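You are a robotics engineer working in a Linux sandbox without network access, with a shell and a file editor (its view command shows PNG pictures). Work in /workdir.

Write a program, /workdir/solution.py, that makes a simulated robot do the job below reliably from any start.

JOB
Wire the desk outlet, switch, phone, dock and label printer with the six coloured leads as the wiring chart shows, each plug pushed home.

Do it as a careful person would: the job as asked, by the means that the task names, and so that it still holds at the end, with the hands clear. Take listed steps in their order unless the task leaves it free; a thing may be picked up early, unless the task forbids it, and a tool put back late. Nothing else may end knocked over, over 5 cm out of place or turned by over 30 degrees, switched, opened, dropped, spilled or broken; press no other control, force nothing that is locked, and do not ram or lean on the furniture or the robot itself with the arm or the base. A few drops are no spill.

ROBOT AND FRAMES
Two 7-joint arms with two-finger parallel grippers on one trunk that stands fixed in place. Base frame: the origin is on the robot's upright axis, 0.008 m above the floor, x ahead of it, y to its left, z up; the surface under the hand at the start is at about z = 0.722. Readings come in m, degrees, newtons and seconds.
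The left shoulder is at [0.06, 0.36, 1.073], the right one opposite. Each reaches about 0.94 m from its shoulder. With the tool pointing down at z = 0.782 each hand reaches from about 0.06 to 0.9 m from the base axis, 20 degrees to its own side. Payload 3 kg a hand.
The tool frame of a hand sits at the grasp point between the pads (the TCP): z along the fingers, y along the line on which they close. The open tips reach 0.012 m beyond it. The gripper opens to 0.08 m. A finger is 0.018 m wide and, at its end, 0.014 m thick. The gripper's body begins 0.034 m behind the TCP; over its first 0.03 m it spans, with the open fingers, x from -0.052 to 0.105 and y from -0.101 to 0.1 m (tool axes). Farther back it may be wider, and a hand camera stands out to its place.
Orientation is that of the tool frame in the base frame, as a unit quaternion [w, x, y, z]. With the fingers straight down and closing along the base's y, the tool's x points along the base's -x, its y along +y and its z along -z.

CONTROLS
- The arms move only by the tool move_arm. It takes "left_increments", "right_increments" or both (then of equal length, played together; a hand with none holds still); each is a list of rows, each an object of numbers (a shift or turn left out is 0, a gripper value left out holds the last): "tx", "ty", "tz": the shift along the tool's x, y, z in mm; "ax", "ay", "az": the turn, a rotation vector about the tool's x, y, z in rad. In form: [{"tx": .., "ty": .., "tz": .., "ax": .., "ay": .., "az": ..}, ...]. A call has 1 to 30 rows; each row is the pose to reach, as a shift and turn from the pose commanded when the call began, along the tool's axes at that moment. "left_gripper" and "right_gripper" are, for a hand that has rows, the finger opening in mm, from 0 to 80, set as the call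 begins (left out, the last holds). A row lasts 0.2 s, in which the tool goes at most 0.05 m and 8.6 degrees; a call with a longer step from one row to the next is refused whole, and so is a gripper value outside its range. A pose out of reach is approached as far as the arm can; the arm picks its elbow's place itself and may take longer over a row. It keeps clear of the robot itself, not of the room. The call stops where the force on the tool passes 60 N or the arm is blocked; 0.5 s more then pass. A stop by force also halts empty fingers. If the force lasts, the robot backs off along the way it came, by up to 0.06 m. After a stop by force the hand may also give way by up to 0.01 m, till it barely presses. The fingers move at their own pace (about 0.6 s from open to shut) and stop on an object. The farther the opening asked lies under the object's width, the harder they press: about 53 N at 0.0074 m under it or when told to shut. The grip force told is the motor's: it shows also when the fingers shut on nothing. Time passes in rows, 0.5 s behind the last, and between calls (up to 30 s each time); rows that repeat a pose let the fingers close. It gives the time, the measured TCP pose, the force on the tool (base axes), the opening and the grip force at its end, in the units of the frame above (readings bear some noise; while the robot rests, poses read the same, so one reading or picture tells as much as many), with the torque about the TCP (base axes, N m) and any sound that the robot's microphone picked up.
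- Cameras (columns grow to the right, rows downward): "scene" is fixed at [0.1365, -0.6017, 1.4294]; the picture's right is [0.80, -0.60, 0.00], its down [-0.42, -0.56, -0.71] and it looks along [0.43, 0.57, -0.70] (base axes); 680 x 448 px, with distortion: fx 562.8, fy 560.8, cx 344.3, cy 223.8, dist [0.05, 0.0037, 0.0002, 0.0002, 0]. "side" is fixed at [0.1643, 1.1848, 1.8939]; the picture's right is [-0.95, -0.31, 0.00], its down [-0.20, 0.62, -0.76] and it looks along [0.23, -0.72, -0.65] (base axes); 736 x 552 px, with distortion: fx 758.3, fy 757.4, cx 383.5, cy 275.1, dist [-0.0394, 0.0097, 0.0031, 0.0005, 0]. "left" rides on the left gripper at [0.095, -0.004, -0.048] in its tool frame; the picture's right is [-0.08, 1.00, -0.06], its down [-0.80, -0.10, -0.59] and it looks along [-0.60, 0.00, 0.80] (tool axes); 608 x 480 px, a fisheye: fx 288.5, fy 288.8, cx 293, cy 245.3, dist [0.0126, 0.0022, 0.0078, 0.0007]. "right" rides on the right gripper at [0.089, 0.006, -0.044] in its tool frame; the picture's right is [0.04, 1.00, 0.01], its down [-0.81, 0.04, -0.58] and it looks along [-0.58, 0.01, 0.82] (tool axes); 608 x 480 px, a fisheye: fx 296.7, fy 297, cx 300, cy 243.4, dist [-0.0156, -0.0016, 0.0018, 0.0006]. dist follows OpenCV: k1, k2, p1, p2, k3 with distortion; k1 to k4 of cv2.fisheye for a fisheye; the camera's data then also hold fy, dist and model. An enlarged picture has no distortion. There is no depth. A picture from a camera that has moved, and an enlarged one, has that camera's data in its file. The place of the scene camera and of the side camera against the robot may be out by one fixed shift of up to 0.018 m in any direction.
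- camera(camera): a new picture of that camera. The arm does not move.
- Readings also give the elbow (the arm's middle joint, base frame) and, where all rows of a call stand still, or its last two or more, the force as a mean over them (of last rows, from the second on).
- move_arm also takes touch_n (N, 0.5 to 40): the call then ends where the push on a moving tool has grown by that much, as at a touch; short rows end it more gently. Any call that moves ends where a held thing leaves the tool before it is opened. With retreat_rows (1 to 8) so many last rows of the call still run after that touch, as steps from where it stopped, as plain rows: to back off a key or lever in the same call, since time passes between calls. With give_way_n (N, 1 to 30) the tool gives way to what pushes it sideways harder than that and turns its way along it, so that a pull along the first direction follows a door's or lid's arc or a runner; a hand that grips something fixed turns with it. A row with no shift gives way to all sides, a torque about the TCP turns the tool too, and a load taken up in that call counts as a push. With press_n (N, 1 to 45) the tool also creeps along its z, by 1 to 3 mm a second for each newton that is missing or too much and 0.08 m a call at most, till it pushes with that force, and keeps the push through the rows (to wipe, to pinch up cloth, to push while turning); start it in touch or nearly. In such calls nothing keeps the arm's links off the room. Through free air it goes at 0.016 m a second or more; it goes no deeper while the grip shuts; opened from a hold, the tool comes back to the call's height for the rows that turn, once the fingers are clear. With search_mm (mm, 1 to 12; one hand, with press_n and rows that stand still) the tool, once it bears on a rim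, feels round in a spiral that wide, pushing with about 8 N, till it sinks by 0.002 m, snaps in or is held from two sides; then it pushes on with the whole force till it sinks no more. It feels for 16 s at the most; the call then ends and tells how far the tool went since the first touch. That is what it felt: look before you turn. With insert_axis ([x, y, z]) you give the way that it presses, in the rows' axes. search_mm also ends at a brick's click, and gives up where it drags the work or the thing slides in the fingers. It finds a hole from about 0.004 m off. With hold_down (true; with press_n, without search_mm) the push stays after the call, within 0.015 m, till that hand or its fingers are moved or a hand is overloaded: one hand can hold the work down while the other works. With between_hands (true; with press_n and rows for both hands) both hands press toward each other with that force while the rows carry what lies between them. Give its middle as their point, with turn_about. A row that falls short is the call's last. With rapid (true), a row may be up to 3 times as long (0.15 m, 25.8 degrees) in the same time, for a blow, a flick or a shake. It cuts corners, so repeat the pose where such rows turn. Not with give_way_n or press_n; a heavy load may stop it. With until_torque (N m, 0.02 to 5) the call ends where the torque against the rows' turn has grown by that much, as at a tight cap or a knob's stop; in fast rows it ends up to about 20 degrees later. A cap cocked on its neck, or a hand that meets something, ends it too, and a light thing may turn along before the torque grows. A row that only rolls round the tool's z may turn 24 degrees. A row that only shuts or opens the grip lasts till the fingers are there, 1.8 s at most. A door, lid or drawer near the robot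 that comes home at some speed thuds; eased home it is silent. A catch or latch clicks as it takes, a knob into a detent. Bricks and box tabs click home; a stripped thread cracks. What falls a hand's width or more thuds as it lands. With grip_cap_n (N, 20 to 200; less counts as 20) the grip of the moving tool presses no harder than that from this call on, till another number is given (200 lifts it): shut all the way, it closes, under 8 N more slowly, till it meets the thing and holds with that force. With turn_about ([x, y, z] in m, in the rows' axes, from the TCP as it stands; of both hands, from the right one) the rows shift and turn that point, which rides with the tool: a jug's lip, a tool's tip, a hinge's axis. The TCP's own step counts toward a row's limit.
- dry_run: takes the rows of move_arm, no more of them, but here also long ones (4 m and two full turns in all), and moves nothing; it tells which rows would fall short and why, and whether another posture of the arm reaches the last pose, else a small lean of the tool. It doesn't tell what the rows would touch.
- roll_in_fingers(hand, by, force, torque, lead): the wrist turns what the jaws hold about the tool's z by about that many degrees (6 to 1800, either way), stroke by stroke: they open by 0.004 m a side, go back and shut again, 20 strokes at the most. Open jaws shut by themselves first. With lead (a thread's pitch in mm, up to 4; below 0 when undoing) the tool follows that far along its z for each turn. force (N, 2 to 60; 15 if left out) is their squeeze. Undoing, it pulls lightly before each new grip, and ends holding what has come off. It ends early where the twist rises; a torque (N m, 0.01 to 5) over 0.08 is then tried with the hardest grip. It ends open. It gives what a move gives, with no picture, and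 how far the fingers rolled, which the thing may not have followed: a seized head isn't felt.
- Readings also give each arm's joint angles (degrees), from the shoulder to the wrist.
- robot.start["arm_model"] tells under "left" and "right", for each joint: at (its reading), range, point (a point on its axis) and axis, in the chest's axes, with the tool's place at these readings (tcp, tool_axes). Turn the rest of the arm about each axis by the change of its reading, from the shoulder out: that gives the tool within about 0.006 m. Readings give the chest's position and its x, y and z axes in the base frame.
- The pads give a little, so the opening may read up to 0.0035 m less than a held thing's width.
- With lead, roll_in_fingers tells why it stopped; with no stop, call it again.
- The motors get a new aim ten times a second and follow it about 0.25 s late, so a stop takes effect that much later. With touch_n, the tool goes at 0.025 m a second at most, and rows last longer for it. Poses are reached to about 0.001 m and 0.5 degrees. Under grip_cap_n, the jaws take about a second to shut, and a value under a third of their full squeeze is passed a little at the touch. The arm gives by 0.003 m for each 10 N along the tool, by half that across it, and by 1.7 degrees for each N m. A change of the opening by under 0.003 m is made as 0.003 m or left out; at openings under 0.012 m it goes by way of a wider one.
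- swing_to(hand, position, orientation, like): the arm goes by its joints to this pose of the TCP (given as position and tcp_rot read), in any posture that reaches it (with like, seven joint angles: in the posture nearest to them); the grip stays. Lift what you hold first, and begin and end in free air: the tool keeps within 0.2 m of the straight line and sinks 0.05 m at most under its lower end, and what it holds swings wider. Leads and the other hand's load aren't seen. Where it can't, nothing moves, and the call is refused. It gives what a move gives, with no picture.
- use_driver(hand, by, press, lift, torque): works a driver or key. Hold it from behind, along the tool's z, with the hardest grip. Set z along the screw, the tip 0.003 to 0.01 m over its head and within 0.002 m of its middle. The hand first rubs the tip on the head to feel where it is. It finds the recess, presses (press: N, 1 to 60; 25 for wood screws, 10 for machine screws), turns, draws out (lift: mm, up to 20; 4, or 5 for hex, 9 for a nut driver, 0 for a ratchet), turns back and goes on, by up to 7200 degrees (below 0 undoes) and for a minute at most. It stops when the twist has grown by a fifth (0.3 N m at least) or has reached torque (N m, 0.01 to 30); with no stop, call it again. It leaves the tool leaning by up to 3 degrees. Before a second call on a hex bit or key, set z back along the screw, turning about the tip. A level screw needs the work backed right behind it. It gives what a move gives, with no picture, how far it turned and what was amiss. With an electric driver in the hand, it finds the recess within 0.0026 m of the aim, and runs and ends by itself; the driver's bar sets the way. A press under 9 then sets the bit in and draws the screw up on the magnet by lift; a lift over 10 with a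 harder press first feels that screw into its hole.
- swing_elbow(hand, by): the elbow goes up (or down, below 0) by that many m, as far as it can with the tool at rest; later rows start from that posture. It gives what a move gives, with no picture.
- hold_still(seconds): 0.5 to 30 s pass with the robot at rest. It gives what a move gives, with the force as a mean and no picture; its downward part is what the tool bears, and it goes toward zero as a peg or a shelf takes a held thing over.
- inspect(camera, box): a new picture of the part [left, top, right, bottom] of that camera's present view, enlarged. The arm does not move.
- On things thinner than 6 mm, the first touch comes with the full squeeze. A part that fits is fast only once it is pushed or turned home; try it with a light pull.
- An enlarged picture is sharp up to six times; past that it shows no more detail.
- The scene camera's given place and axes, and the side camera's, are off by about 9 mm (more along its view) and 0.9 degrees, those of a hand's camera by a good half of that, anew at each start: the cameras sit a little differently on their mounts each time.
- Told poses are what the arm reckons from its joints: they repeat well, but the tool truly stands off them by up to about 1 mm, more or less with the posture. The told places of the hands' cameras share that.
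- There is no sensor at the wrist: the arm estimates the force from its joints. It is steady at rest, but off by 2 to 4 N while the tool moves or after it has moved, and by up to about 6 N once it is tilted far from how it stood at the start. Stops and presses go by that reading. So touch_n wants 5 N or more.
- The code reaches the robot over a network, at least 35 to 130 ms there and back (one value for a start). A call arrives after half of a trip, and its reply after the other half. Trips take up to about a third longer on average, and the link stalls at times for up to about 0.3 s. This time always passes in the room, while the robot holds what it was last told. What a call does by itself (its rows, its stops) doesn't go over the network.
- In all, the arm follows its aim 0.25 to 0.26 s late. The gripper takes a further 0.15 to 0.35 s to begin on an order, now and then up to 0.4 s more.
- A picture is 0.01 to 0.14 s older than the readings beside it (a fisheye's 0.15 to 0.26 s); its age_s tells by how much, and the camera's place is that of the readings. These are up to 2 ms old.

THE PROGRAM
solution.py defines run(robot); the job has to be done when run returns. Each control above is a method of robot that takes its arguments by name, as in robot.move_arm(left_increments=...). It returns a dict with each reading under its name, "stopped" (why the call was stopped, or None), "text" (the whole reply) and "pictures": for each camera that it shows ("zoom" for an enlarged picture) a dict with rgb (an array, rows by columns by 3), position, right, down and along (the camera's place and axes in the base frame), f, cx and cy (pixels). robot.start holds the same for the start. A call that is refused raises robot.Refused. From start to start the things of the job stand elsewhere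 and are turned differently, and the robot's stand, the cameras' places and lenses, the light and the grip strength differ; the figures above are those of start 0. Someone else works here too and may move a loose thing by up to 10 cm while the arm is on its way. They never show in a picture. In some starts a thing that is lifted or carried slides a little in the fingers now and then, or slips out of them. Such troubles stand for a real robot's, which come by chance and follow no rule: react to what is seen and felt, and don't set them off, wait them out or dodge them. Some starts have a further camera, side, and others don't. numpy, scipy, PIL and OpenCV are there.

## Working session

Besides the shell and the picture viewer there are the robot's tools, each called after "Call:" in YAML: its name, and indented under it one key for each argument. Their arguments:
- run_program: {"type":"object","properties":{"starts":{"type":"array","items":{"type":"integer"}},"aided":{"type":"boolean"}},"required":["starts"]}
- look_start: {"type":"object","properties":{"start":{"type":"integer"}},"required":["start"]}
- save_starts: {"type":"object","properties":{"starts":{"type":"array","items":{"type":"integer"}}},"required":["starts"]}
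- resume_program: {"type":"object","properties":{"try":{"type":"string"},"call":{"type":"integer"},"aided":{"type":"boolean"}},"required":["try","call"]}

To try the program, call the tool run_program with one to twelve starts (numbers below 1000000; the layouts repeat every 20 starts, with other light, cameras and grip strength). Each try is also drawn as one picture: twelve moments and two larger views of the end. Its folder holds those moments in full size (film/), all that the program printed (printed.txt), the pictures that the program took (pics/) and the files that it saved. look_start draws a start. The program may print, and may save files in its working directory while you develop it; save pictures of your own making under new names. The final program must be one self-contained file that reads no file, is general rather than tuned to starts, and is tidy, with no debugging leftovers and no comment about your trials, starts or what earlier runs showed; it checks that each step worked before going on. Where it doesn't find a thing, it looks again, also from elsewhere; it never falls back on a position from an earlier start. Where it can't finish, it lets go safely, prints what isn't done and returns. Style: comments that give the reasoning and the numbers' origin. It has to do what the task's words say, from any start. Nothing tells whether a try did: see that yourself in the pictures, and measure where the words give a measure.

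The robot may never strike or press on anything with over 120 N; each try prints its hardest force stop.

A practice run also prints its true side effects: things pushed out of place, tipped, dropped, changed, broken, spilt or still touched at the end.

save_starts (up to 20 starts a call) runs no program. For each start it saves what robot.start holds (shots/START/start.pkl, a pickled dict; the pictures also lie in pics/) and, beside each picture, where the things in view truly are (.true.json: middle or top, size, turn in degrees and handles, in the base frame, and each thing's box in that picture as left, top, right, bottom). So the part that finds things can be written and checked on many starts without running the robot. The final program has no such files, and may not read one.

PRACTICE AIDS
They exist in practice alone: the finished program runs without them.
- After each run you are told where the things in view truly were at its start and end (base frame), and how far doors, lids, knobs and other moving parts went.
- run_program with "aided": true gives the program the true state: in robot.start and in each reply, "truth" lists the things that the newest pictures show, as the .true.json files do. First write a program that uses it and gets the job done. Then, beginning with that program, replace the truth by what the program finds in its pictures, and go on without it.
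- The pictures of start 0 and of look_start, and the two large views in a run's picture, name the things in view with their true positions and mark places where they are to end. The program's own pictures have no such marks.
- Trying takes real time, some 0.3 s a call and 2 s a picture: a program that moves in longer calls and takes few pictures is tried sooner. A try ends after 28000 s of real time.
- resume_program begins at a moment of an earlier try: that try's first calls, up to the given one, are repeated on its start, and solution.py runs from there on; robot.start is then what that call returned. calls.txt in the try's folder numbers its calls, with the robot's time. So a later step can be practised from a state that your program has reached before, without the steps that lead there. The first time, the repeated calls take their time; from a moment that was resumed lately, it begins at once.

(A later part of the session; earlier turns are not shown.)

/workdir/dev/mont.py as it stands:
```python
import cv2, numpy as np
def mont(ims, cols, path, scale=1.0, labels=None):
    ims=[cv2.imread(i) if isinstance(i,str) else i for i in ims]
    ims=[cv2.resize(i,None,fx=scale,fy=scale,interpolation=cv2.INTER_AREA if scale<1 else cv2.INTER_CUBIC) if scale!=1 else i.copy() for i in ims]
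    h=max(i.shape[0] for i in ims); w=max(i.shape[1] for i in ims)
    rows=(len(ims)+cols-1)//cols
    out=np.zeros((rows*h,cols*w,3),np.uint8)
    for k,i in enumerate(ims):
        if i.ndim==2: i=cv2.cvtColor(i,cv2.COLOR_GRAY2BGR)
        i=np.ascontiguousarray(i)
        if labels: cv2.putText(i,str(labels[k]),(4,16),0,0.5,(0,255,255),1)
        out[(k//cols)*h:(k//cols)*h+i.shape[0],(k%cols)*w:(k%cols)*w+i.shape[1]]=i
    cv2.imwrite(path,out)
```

View /workdir/v/side_b.png

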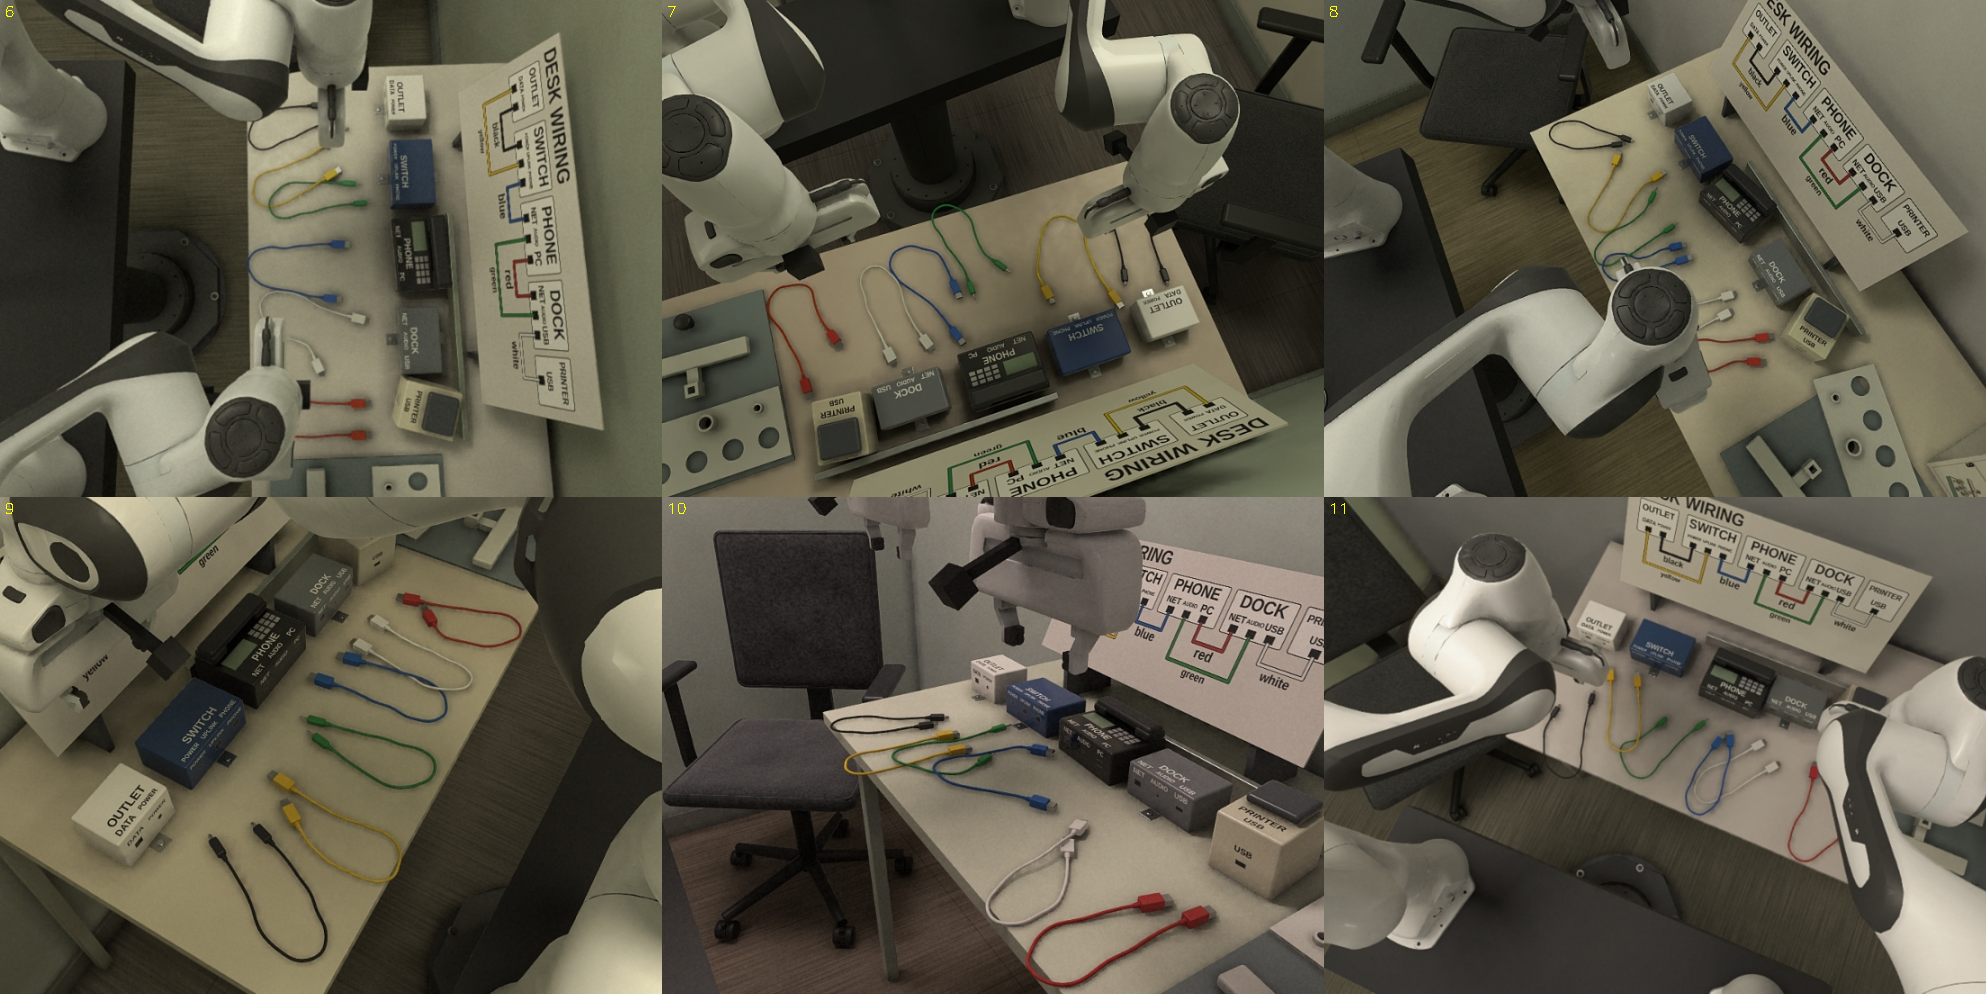

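View /workdir/v/side_c.png

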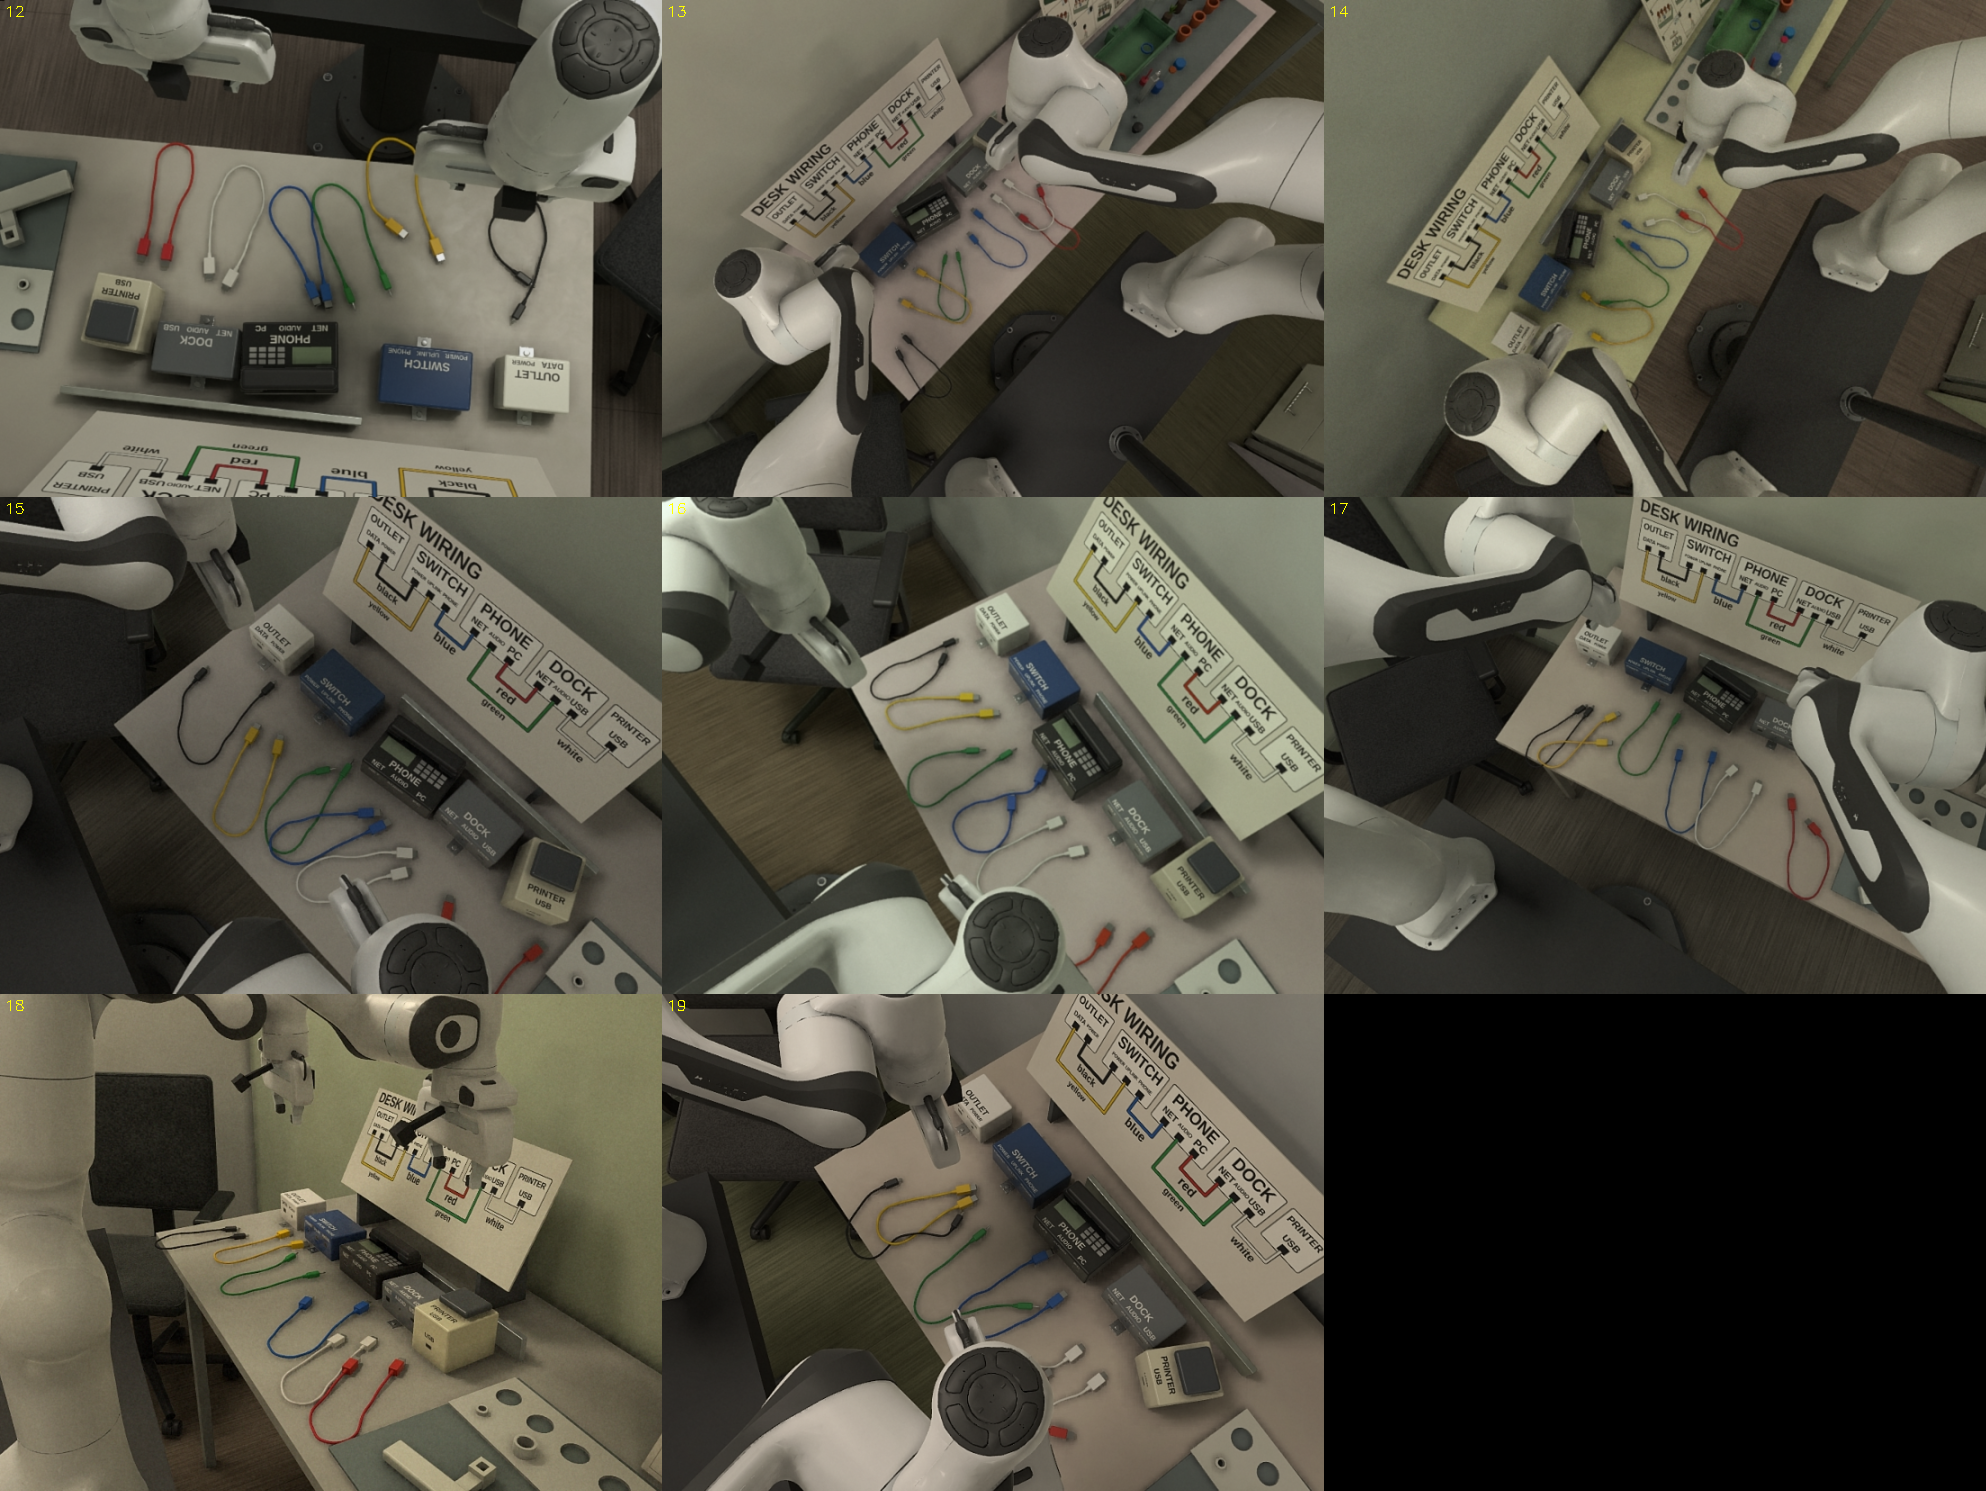

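```bash
cd /workdir; cat > solution.py <<'E'
import numpy as np, cv2, time, pickle, os, sys
from scipy.spatial.transform import Rotation as Rot

def quat_R(q): return Rot.from_quat([q[1],q[2],q[3],q[0]]).as_matrix()
def R_quat(R):
    q=Rot.from_matrix(R).as_quat(); return [float(q[3]),float(q[0]),float(q[1]),float(q[2])]
def Rz(a): return Rot.from_euler('z',a,degrees=True).as_matrix()
def Ry(a): return Rot.from_euler('y',a,degrees=True).as_matrix()
DOWN=np.diag([-1.,1,-1])
def run(robot):
    print(os.getcwd(), os.listdir('.'), sys.path, os.path.exists('/workdir/dev/mont.py'))
    print([a for a in dir(robot) if not a.startswith('_')])
    last=[robot.start]
    print('truth', robot.start.get('truth'))
    def pose(h): return np.array(last[0][h+'_position']), quat_R(last[0][h+'_tcp_rot'])
    def go(h,p,R,**kw):
        p0,R0=pose(h)
        d=R0.T@(np.array(p)-p0); rv=Rot.from_matrix(R0.T@R).as_rotvec()
        n=int(max(1,np.ceil(np.linalg.norm(d)/0.045),np.ceil(np.degrees(np.linalg.norm(rv))/8)))
        rows=[dict(zip(('tx','ty','tz','ax','ay','az'),map(float,np.r_[d*1000,rv]*(k+1)/n))) for k in range(n)]
        t=time.time()
        r=robot.move_arm(**{h+'_increments':rows},**kw); last[0]=r
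        print('move',n,'rows',round(time.time()-t,2),'s', list(r.get('pictures',{})), r['text'])
        return r
    def cam(c):
        t=time.time(); r=robot.camera(camera=c); print('cam',round(time.time()-t,2),r['text'],list(r)); return r['pictures'][c]
    def zoom(c,box):
        t=time.time(); r=robot.inspect(camera=c,box=box); p=r['pictures']['zoom']
        print('zoom',round(time.time()-t,2),r['text'],{a:(b if a!='rgb' else b.shape) for a,b in p.items()}); return p
    r=go('left',[0.60,0.16,0.86],DOWN)
    print(list(r))
    cam('left')
    zoom('left',[150,100,450,340])
    zoom('left',[250,100,350,180])
    go('left',[0.57,0.2,0.80],DOWN)
    cam('left')
    zoom('left',[150,200,450,440])
    go('left',[0.5,0.3,1.0],DOWN)
    go('right',[0.56,-0.2,0.80],DOWN)
    cam('right')
    zoom('right',[150,200,450,440])
    zoom('right',[150,50,450,290])
    go('right',[0.55,-0.2,0.95],DOWN)
    for a in (90,-90):
        try:
            print(robot.dry_run(right_increments=[dict(az=np.radians(a)),dict(az=np.radians(a*1.99))])['text'])
        except robot.Refused as e: print('refused',e)
E
```

```text
(no output)
```

Call:
run_program:
  starts: [0]
  aided: true

```text
start 0: the program ran to its end; ended at 8 s after 15 calls; force stops 0; side effects: none; picture: runs/002_start0/film.png
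truly, at the start (base frame, m): yellow lead middle [0.457, 0.127, 0.725]; yellow plug middle [0.544, 0.187, 0.729], turned -74.0 degrees; yellow plug middle [0.577, 0.142, 0.729], turned -71.0 degrees; black lead middle [0.368, 0.246, 0.72]; black plug middle [0.446, 0.298, 0.728], turned -82.0 degrees; black plug middle [0.494, 0.255, 0.728], turned -79.0 degrees; blue lead middle [0.459, -0.116, 0.725]; blue plug middle [0.563, -0.064, 0.729], turned -79.0 degrees; blue plug middle [0.574, -0.157, 0.729], turned -96.0 degrees; green lead middle [0.463, 0.036, 0.725]; green plug middle [0.572, 0.023, 0.727], turned -128.0 degrees; green plug middle [0.561, -0.016, 0.727], turned -98.0 degrees; red lead middle [0.335, -0.259, 0.726]; red plug middle [0.452, -0.224, 0.729], turned -96.0 degrees; red plug middle [0.429, -0.344, 0.729], turned -113.0 degrees; white lead middle [0.421, -0.236, 0.725]
truly, at the end (base frame, m): yellow lead middle [0.457, 0.127, 0.725]; yellow plug middle [0.544, 0.187, 0.729], turned -74.0 degrees; yellow plug middle [0.577, 0.142, 0.729], turned -71.0 degrees; black lead middle [0.368, 0.246, 0.72]; black plug middle [0.446, 0.298, 0.728], turned -82.0 degrees; black plug middle [0.494, 0.255, 0.728], turned -79.0 degrees; blue lead middle [0.459, -0.116, 0.725]; blue plug middle [0.563, -0.064, 0.729], turned -79.0 degrees; blue plug middle [0.574, -0.157, 0.729], turned -96.0 degrees; green lead middle [0.463, 0.036, 0.725]; green plug middle [0.572, 0.023, 0.727], turned -128.0 degrees; green plug middle [0.561, -0.016, 0.727], turned -98.0 degrees; red lead middle [0.335, -0.259, 0.726]; red plug middle [0.452, -0.224, 0.729], turned -96.0 degrees; red plug middle [0.429, -0.344, 0.729], turned -113.0 degrees; white lead middle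 [0.421, -0.236, 0.725]
003, 0.0, 1.0]]
move 6 rows 0.67 s [] time_s: 6.2
left_position: [0.4993, 0.2993, 0.9996]
left_tcp_rot: [0.0, 0.001, 1.0, 0.001]
left_ft_force: [-1.4, 1.1, -0.9]
left_wrist_torque: [-0.15, -0.16, -0.03]
left_opening: 0.08
left_grip_force: 0.0
left_joint angles: [8.4, -12.3, -0.5, 143.8, -0.3, 48.5, 8.0]
left_elbow: [0.0729, 0.3588, 1.3991]
right_position: [0.5597, -0.1999, 0.8006]
right_tcp_rot: [-0.001, 0.0, 1.0, -0.001]
right_ft_force: [-0.9, -1.5, 0.2]
right_wrist_torque: [0.2, -0.05, 0.17]
right_opening: 0.08
right_grip_force: 0.0
right_joint angles: [12.4, 24.7, 4.8, 131.5, -5.2, 24.1, 21.5]
right_elbow: [0.261, -0.3089, 1.3261]
right joints allow a turn about the tool's z of: [140.0, -270.0]
chest position: [-0.0002, -0.0001, 1.073]
chest axes: [[1.0, 0.0, 0.0002], [0.0, 1.0, 0.0001], [-0.0002, -0.0001, 1.0]]
cam 0.79 taken ['stopped', 'text', 'taken', 'truth', 'pictures']
zoom 0.63 1.51 times; it has an f, cx and cy of its own {'position': array([ 0.4714, -0.195 ,  0.8439]), 'right': array([-0.0356,  0.9993, -0.0125]), 'down': array([0.8148, 0.0364, 0.5786]), 'along': array([ 0.5787,  0.0104, -0.8155]), 'f': 447.1, 'cx': 303.8, 'cy': 141.0, 'age_s': 0.187, 'rgb': (608, 608, 3)}
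zoom 0.52 1.52 times; it has an f, cx and cy of its own {'position': array([ 0.4711, -0.1951,  0.8437]), 'right': array([-0.0355,  0.9993, -0.0122]), 'down': array([0.8147, 0.0361, 0.5787]), 'along': array([ 0.5788,  0.0106, -0.8155]), 'f': 450.3, 'cx': 303.8, 'cy': 460.3, 'age_s': 0.191, 'rgb': (608, 608, 3)}
move 4 rows 0.67 s [] time_s: 8.0
left_position: [0.4995, 0.2994, 0.9995]
left_tcp_rot: [0.0, 0.0, 1.0, 0.001]
left_ft_force: [-1.0, 1.1, -0.5]
left_wrist_torque: [-0.08, -0.16, -0.03]
left_opening: 0.08
left_grip_force: 0.1
left_joint angles: [8.4, -12.3, -0.5, 143.8, -0.2, 48.5, 8.0]
left_elbow: [0.0729, 0.3588, 1.3991]
right_position: [0.5494, -0.2001, 0.9498]
right_tcp_rot: [0.003, 0.0, 1.0, 0.001]
right_ft_force: [0.6, 0.1, 0.6]
right_wrist_torque: [0.12, 0.07, 0.14]
right_opening: 0.08
right_grip_force: 0.1
right_joint angles: [11.0, 4.1, 7.1, 133.2, -0.8, 42.4, 18.6]
right_elbow: [0.1601, -0.33, 1.382]
right joints allow a turn about the tool's z of: [100.0, -230.0]
chest position: [0.0, -0.0, 1.073]
chest axes: [[1.0, -0.0001, 0.0], [0.0001, 1.0, 0.0], [0.0, 0.0, 1.0]]
right hand would fall short: row 2 (row 2: joint 2, 7 at its end (1 is at the shoulder); short by 0.001 m and 29.0 degrees; another posture of the arm reaches the last pose)
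every row is in reach
```

```bash
cd /workdir; ls -R runs; cut -c1-900 runs/002_start0/printed.txt | head -50; cat runs/002_start0/calls.txt
```

```text
runs:
002_start0

runs/002_start0:
calls.txt
film
film.png
pics
printed.txt
solution.py

runs/002_start0/film:
00_0s.png
01_0s.png
02_0s.png
03_6s.png
04_6s.png
05_6s.png
06_6s.png
07_6s.png
08_6s.png
09_8s.png
10_8s.png
11_8s.png

runs/002_start0/pics:
000_left.json
000_left.png
000_right.json
000_right.png
000_scene.json
000_scene.png
000_side.json
000_side.png
002_left.json
002_left.png
003_zoom.json
003_zoom.png
004_zoom.json
004_zoom.png
006_left.json
006_left.png
007_zoom.json
007_zoom.png
011_right.json
011_right.png
012_zoom.json
012_zoom.png
013_zoom.json
013_zoom.png
['Refused', 'start']
truth [{'name': 'yellow lead', 'centre': [0.457, 0.127, 0.725], 'corners': [[0.387, 0.126, 0.724], [0.412, 0.081, 0.724], [0.555, 0.134, 0.729], [0.523, 0.18, 0.729]], 'top_z': 0.729}, {'name': 'yellow plug', 'centre': [0.544, 0.187, 0.729], 'size': [0.016, 0.014, 0.049], 'yaw': -74.0, 'tilt': 90, 'foot_top_z': [0.722, 0.736]}, {'name': 'yellow plug', 'centre': [0.577, 0.142, 0.729], 'size': [0.016, 0.014, 0.049], 'yaw': -71.0, 'tilt': 90, 'foot_top_z': [0.722, 0.736]}, {'name': 'black lead', 'centre': [0.368, 0.246, 0.72], 'corners': [[0.308, 0.254, 0.709], [0.32, 0.198, 0.715], [0.473, 0.251, 0.728], [0.425, 0.295, 0.728]], 'top_z': 0.728}, {'name': 'black plug', 'centre': [0.446, 0.298, 0.728], 'size': [0.013, 0.012, 0.046], 'yaw': -82.0, 'tilt': 90, 'foot_top_z': [0.722, 0.734]}, {'name': 'black plug', 'centre': [0.494, 0.255, 0.728], 'size': [0.013, 0.012, 0.046], 'yaw': -79.0, 'til
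move 4 rows 0.55 s [] time_s: 1.4
left_position: [0.6001, 0.1602, 0.861]
left_tcp_rot: [-0.001, 0.001, 1.0, 0.0]
left_ft_force: [-1.3, -1.2, 0.0]
left_wrist_torque: [0.04, -0.18, -0.05]
left_opening: 0.08
left_grip_force: 0.1
left_joint angles: [17.2, 22.8, 3.0, 121.8, -2.0, 35.6, 21.5]
left_elbow: [0.2478, 0.2969, 1.333]
right_position: [0.5715, -0.3656, 1.0043]
right_tcp_rot: [0.0, 0.0, 1.0, 0.0]
right_ft_force: [-0.1, -0.5, 0.8]
right_wrist_torque: [0.17, 0.11, -0.12]
right_opening: 0.08
right_grip_force: 0.1
right_joint angles: [-0.4, -1.4, -0.2, 130.8, 0.0, 50.6, -0.6]
right_elbow: [0.1351, -0.361, 1.391]
left joints allow a turn about the tool's z of: [270.0, -130.0]
chest position: [-0.0003, -0.0001, 1.073]
chest axes: [[1.0, 0.0, 0.0003], [0.0, 1.0, 0.0001], [-0.0003, -0.0001, 1.0]]
['stopped', 'text', 'time_s', 'left_position', 'left_tcp_rot', 'left_ft_force', 'left_wrist_torque', 'left_opening', 'left_grip_force', 'left_joint angles', 'left_elbow', 'right_position', 'right_tcp_rot', 'right_ft_force', 'right_wrist_torque', 'right_opening', 'right_grip_force', 'right_joint angles', 'right_elbow', "left joints allow a turn about the tool's z of", 'chest position', 'chest axes', 'truth', 'pictures']
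cam 0.66 taken ['stopped', 'text', 'taken', 'truth', 'pictures']
zoom 0.58 1.68 times; it has an f, cx and cy of its own {'position': array([0.5057, 0.1581, 0.9087]), 'right': array([0.0788, 0.995 , 0.0616]), 'down': array([ 0.7998, -0.1   ,  0.5919]), 'along': array([ 0.5951,  0.0027, -0.8037]), 'f': 484.3, 'cx': 286.5, 'cy': 360.9, 'age_s': 0.186, 'rgb': (608, 608, 3)}
zoom 0.51 5.52 times; it has an f, cx and cy of its own {'position': array([0.5055, 0.1582, 0.9084]), 'right': array([0.0786, 0.995 , 0.0618]), 'down': array([ 0.7991, -0.0999,  0.5928]), 'along': array([ 0.596 ,  0.0028, -0.803 ]), 'f': 1591.7, 'cx': 260.1, 'cy': 929.2, 'age_s': 0.166, 'rgb': (608, 608, 3)}
move 2 rows 0.38 s [] time_s: 2.6
left_position: [0.57, 0.1996, 0.7994]
left_tcp_rot: [0.001, 0.001, 1.0, -0.001]
left_ft_force: [-1.2, 0.1, 0.4]
left_wrist_torque: [-0.11, -0.22, -0.07]
left_opening: 0.08
left_grip_force: 0.1
left_joint angles: [15.0, 25.9, 2.2, 129.6, -2.2, 24.4, 18.9]
left_elbow: [0.264, 0.302, 1.321]
right_position: [0.5716, -0.3656, 1.0042]
right_tcp_rot: [0.0, 0.0, 1.0, 0.0]
right_ft_force: [-1.3, 0.0, 0.0]
right_wrist_torque: [0.16, 0.01, 0.05]
right_opening: 0.08
right_grip_force: 0.1
right_joint angles: [-0.4, -1.4, -0.2, 130.8, 0.0, 50.7, -0.6]
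right_elbow: [0.1351, -0.361, 1.391]
left joints allow a turn about the tool's z of: [270.0, -140.0]
chest position: [-0.0002, -0.0001, 1.073]
chest axes: [[1.0, 0.0, 0.0002], [0.0, 1.0, 0.0001], [-0.0002, -0.0001, 1.0]]
cam 0.53 taken ['stopped', 'text', 'taken', 'truth', 'pictures']
zoom 0.48 1.54 times; it has an f, cx and cy of its own {'position': array([0.4753, 0.1974, 0.8475]), 'right': array([0.0787, 0.995 , 0.0609]), 'down': array([ 0.7984, -0.0994,  0.5938]), 'along': array([ 0.5969,  0.0018, -0.8023]), 'f': 445.3, 'cx': 286.3, 'cy': 143.8, 'age_s': 0.168, 'rgb': (608, 608, 3)}
move 6 rows 0.67 s [] time_s: 4.5
1 1.4 s move_arm
2 1.4 s camera
3 1.5 s inspect
4 1.6 s inspect
5 2.6 s move_arm
6 2.6 s camera
7 2.7 s inspect
8 4.5 s move_arm
9 6.2 s move_arm
10 6.3 s camera
11 6.4 s inspect
12 6.4 s inspect
13 8.0 s move_arm
14 8.0 s dry_run
15 8.1 s dry_run
```

View /workdir/runs/002_start0/film.png

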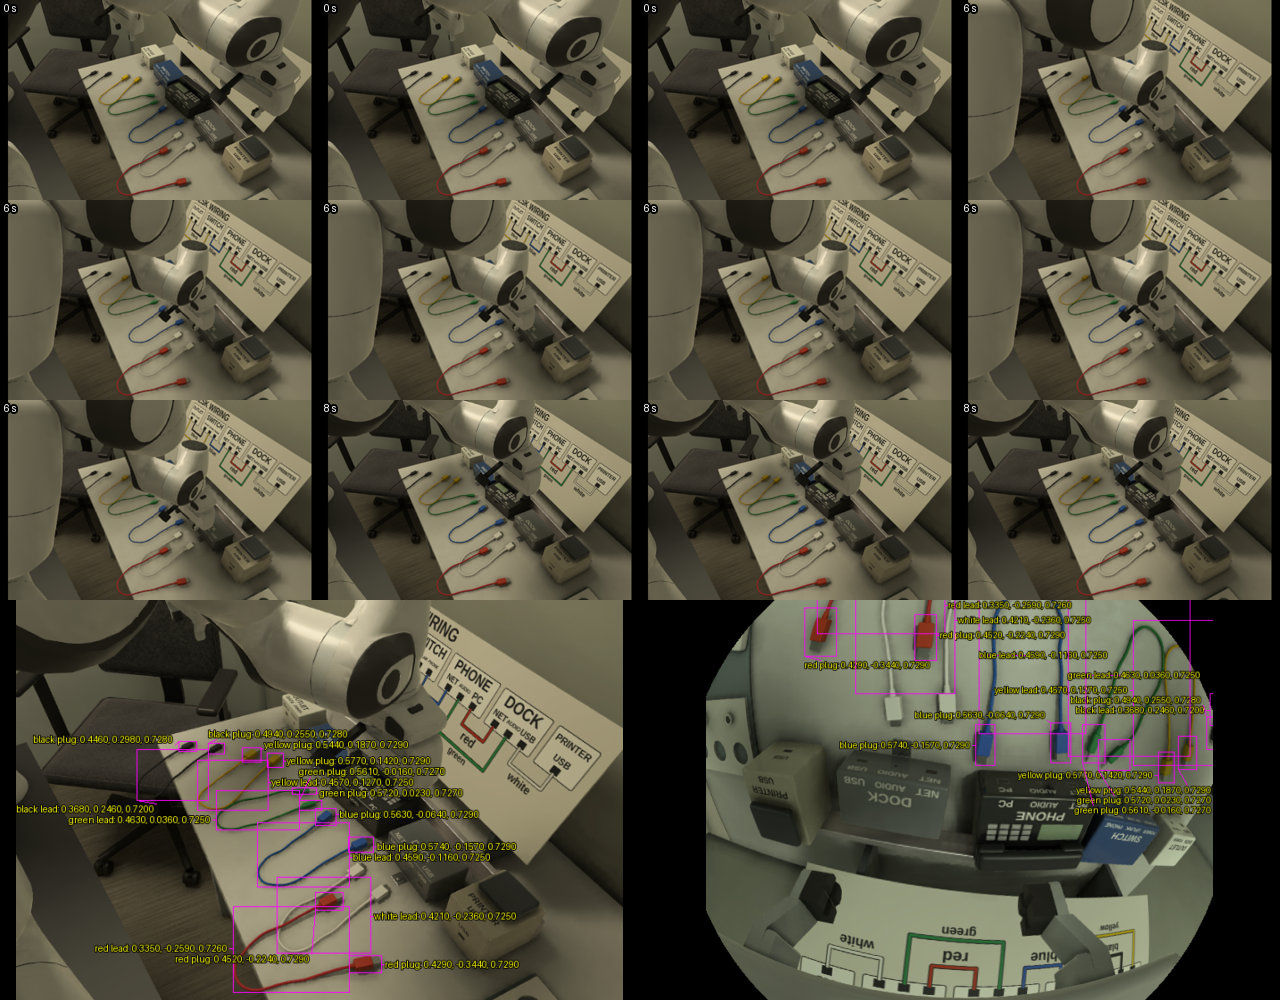

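```bash
cd /workdir; python3 - <<'E'
import sys,glob; sys.path.insert(0,'dev')
from mont import *
fs=[f for f in sorted(glob.glob('runs/002_start0/pics/*.png')) if '000_' not in f]
mont([cv2.imread(f)[::-1,::-1] for f in fs],3,'v/a.png',1,[f[-14:] for f in fs])
E
```

```text
(no output)
```

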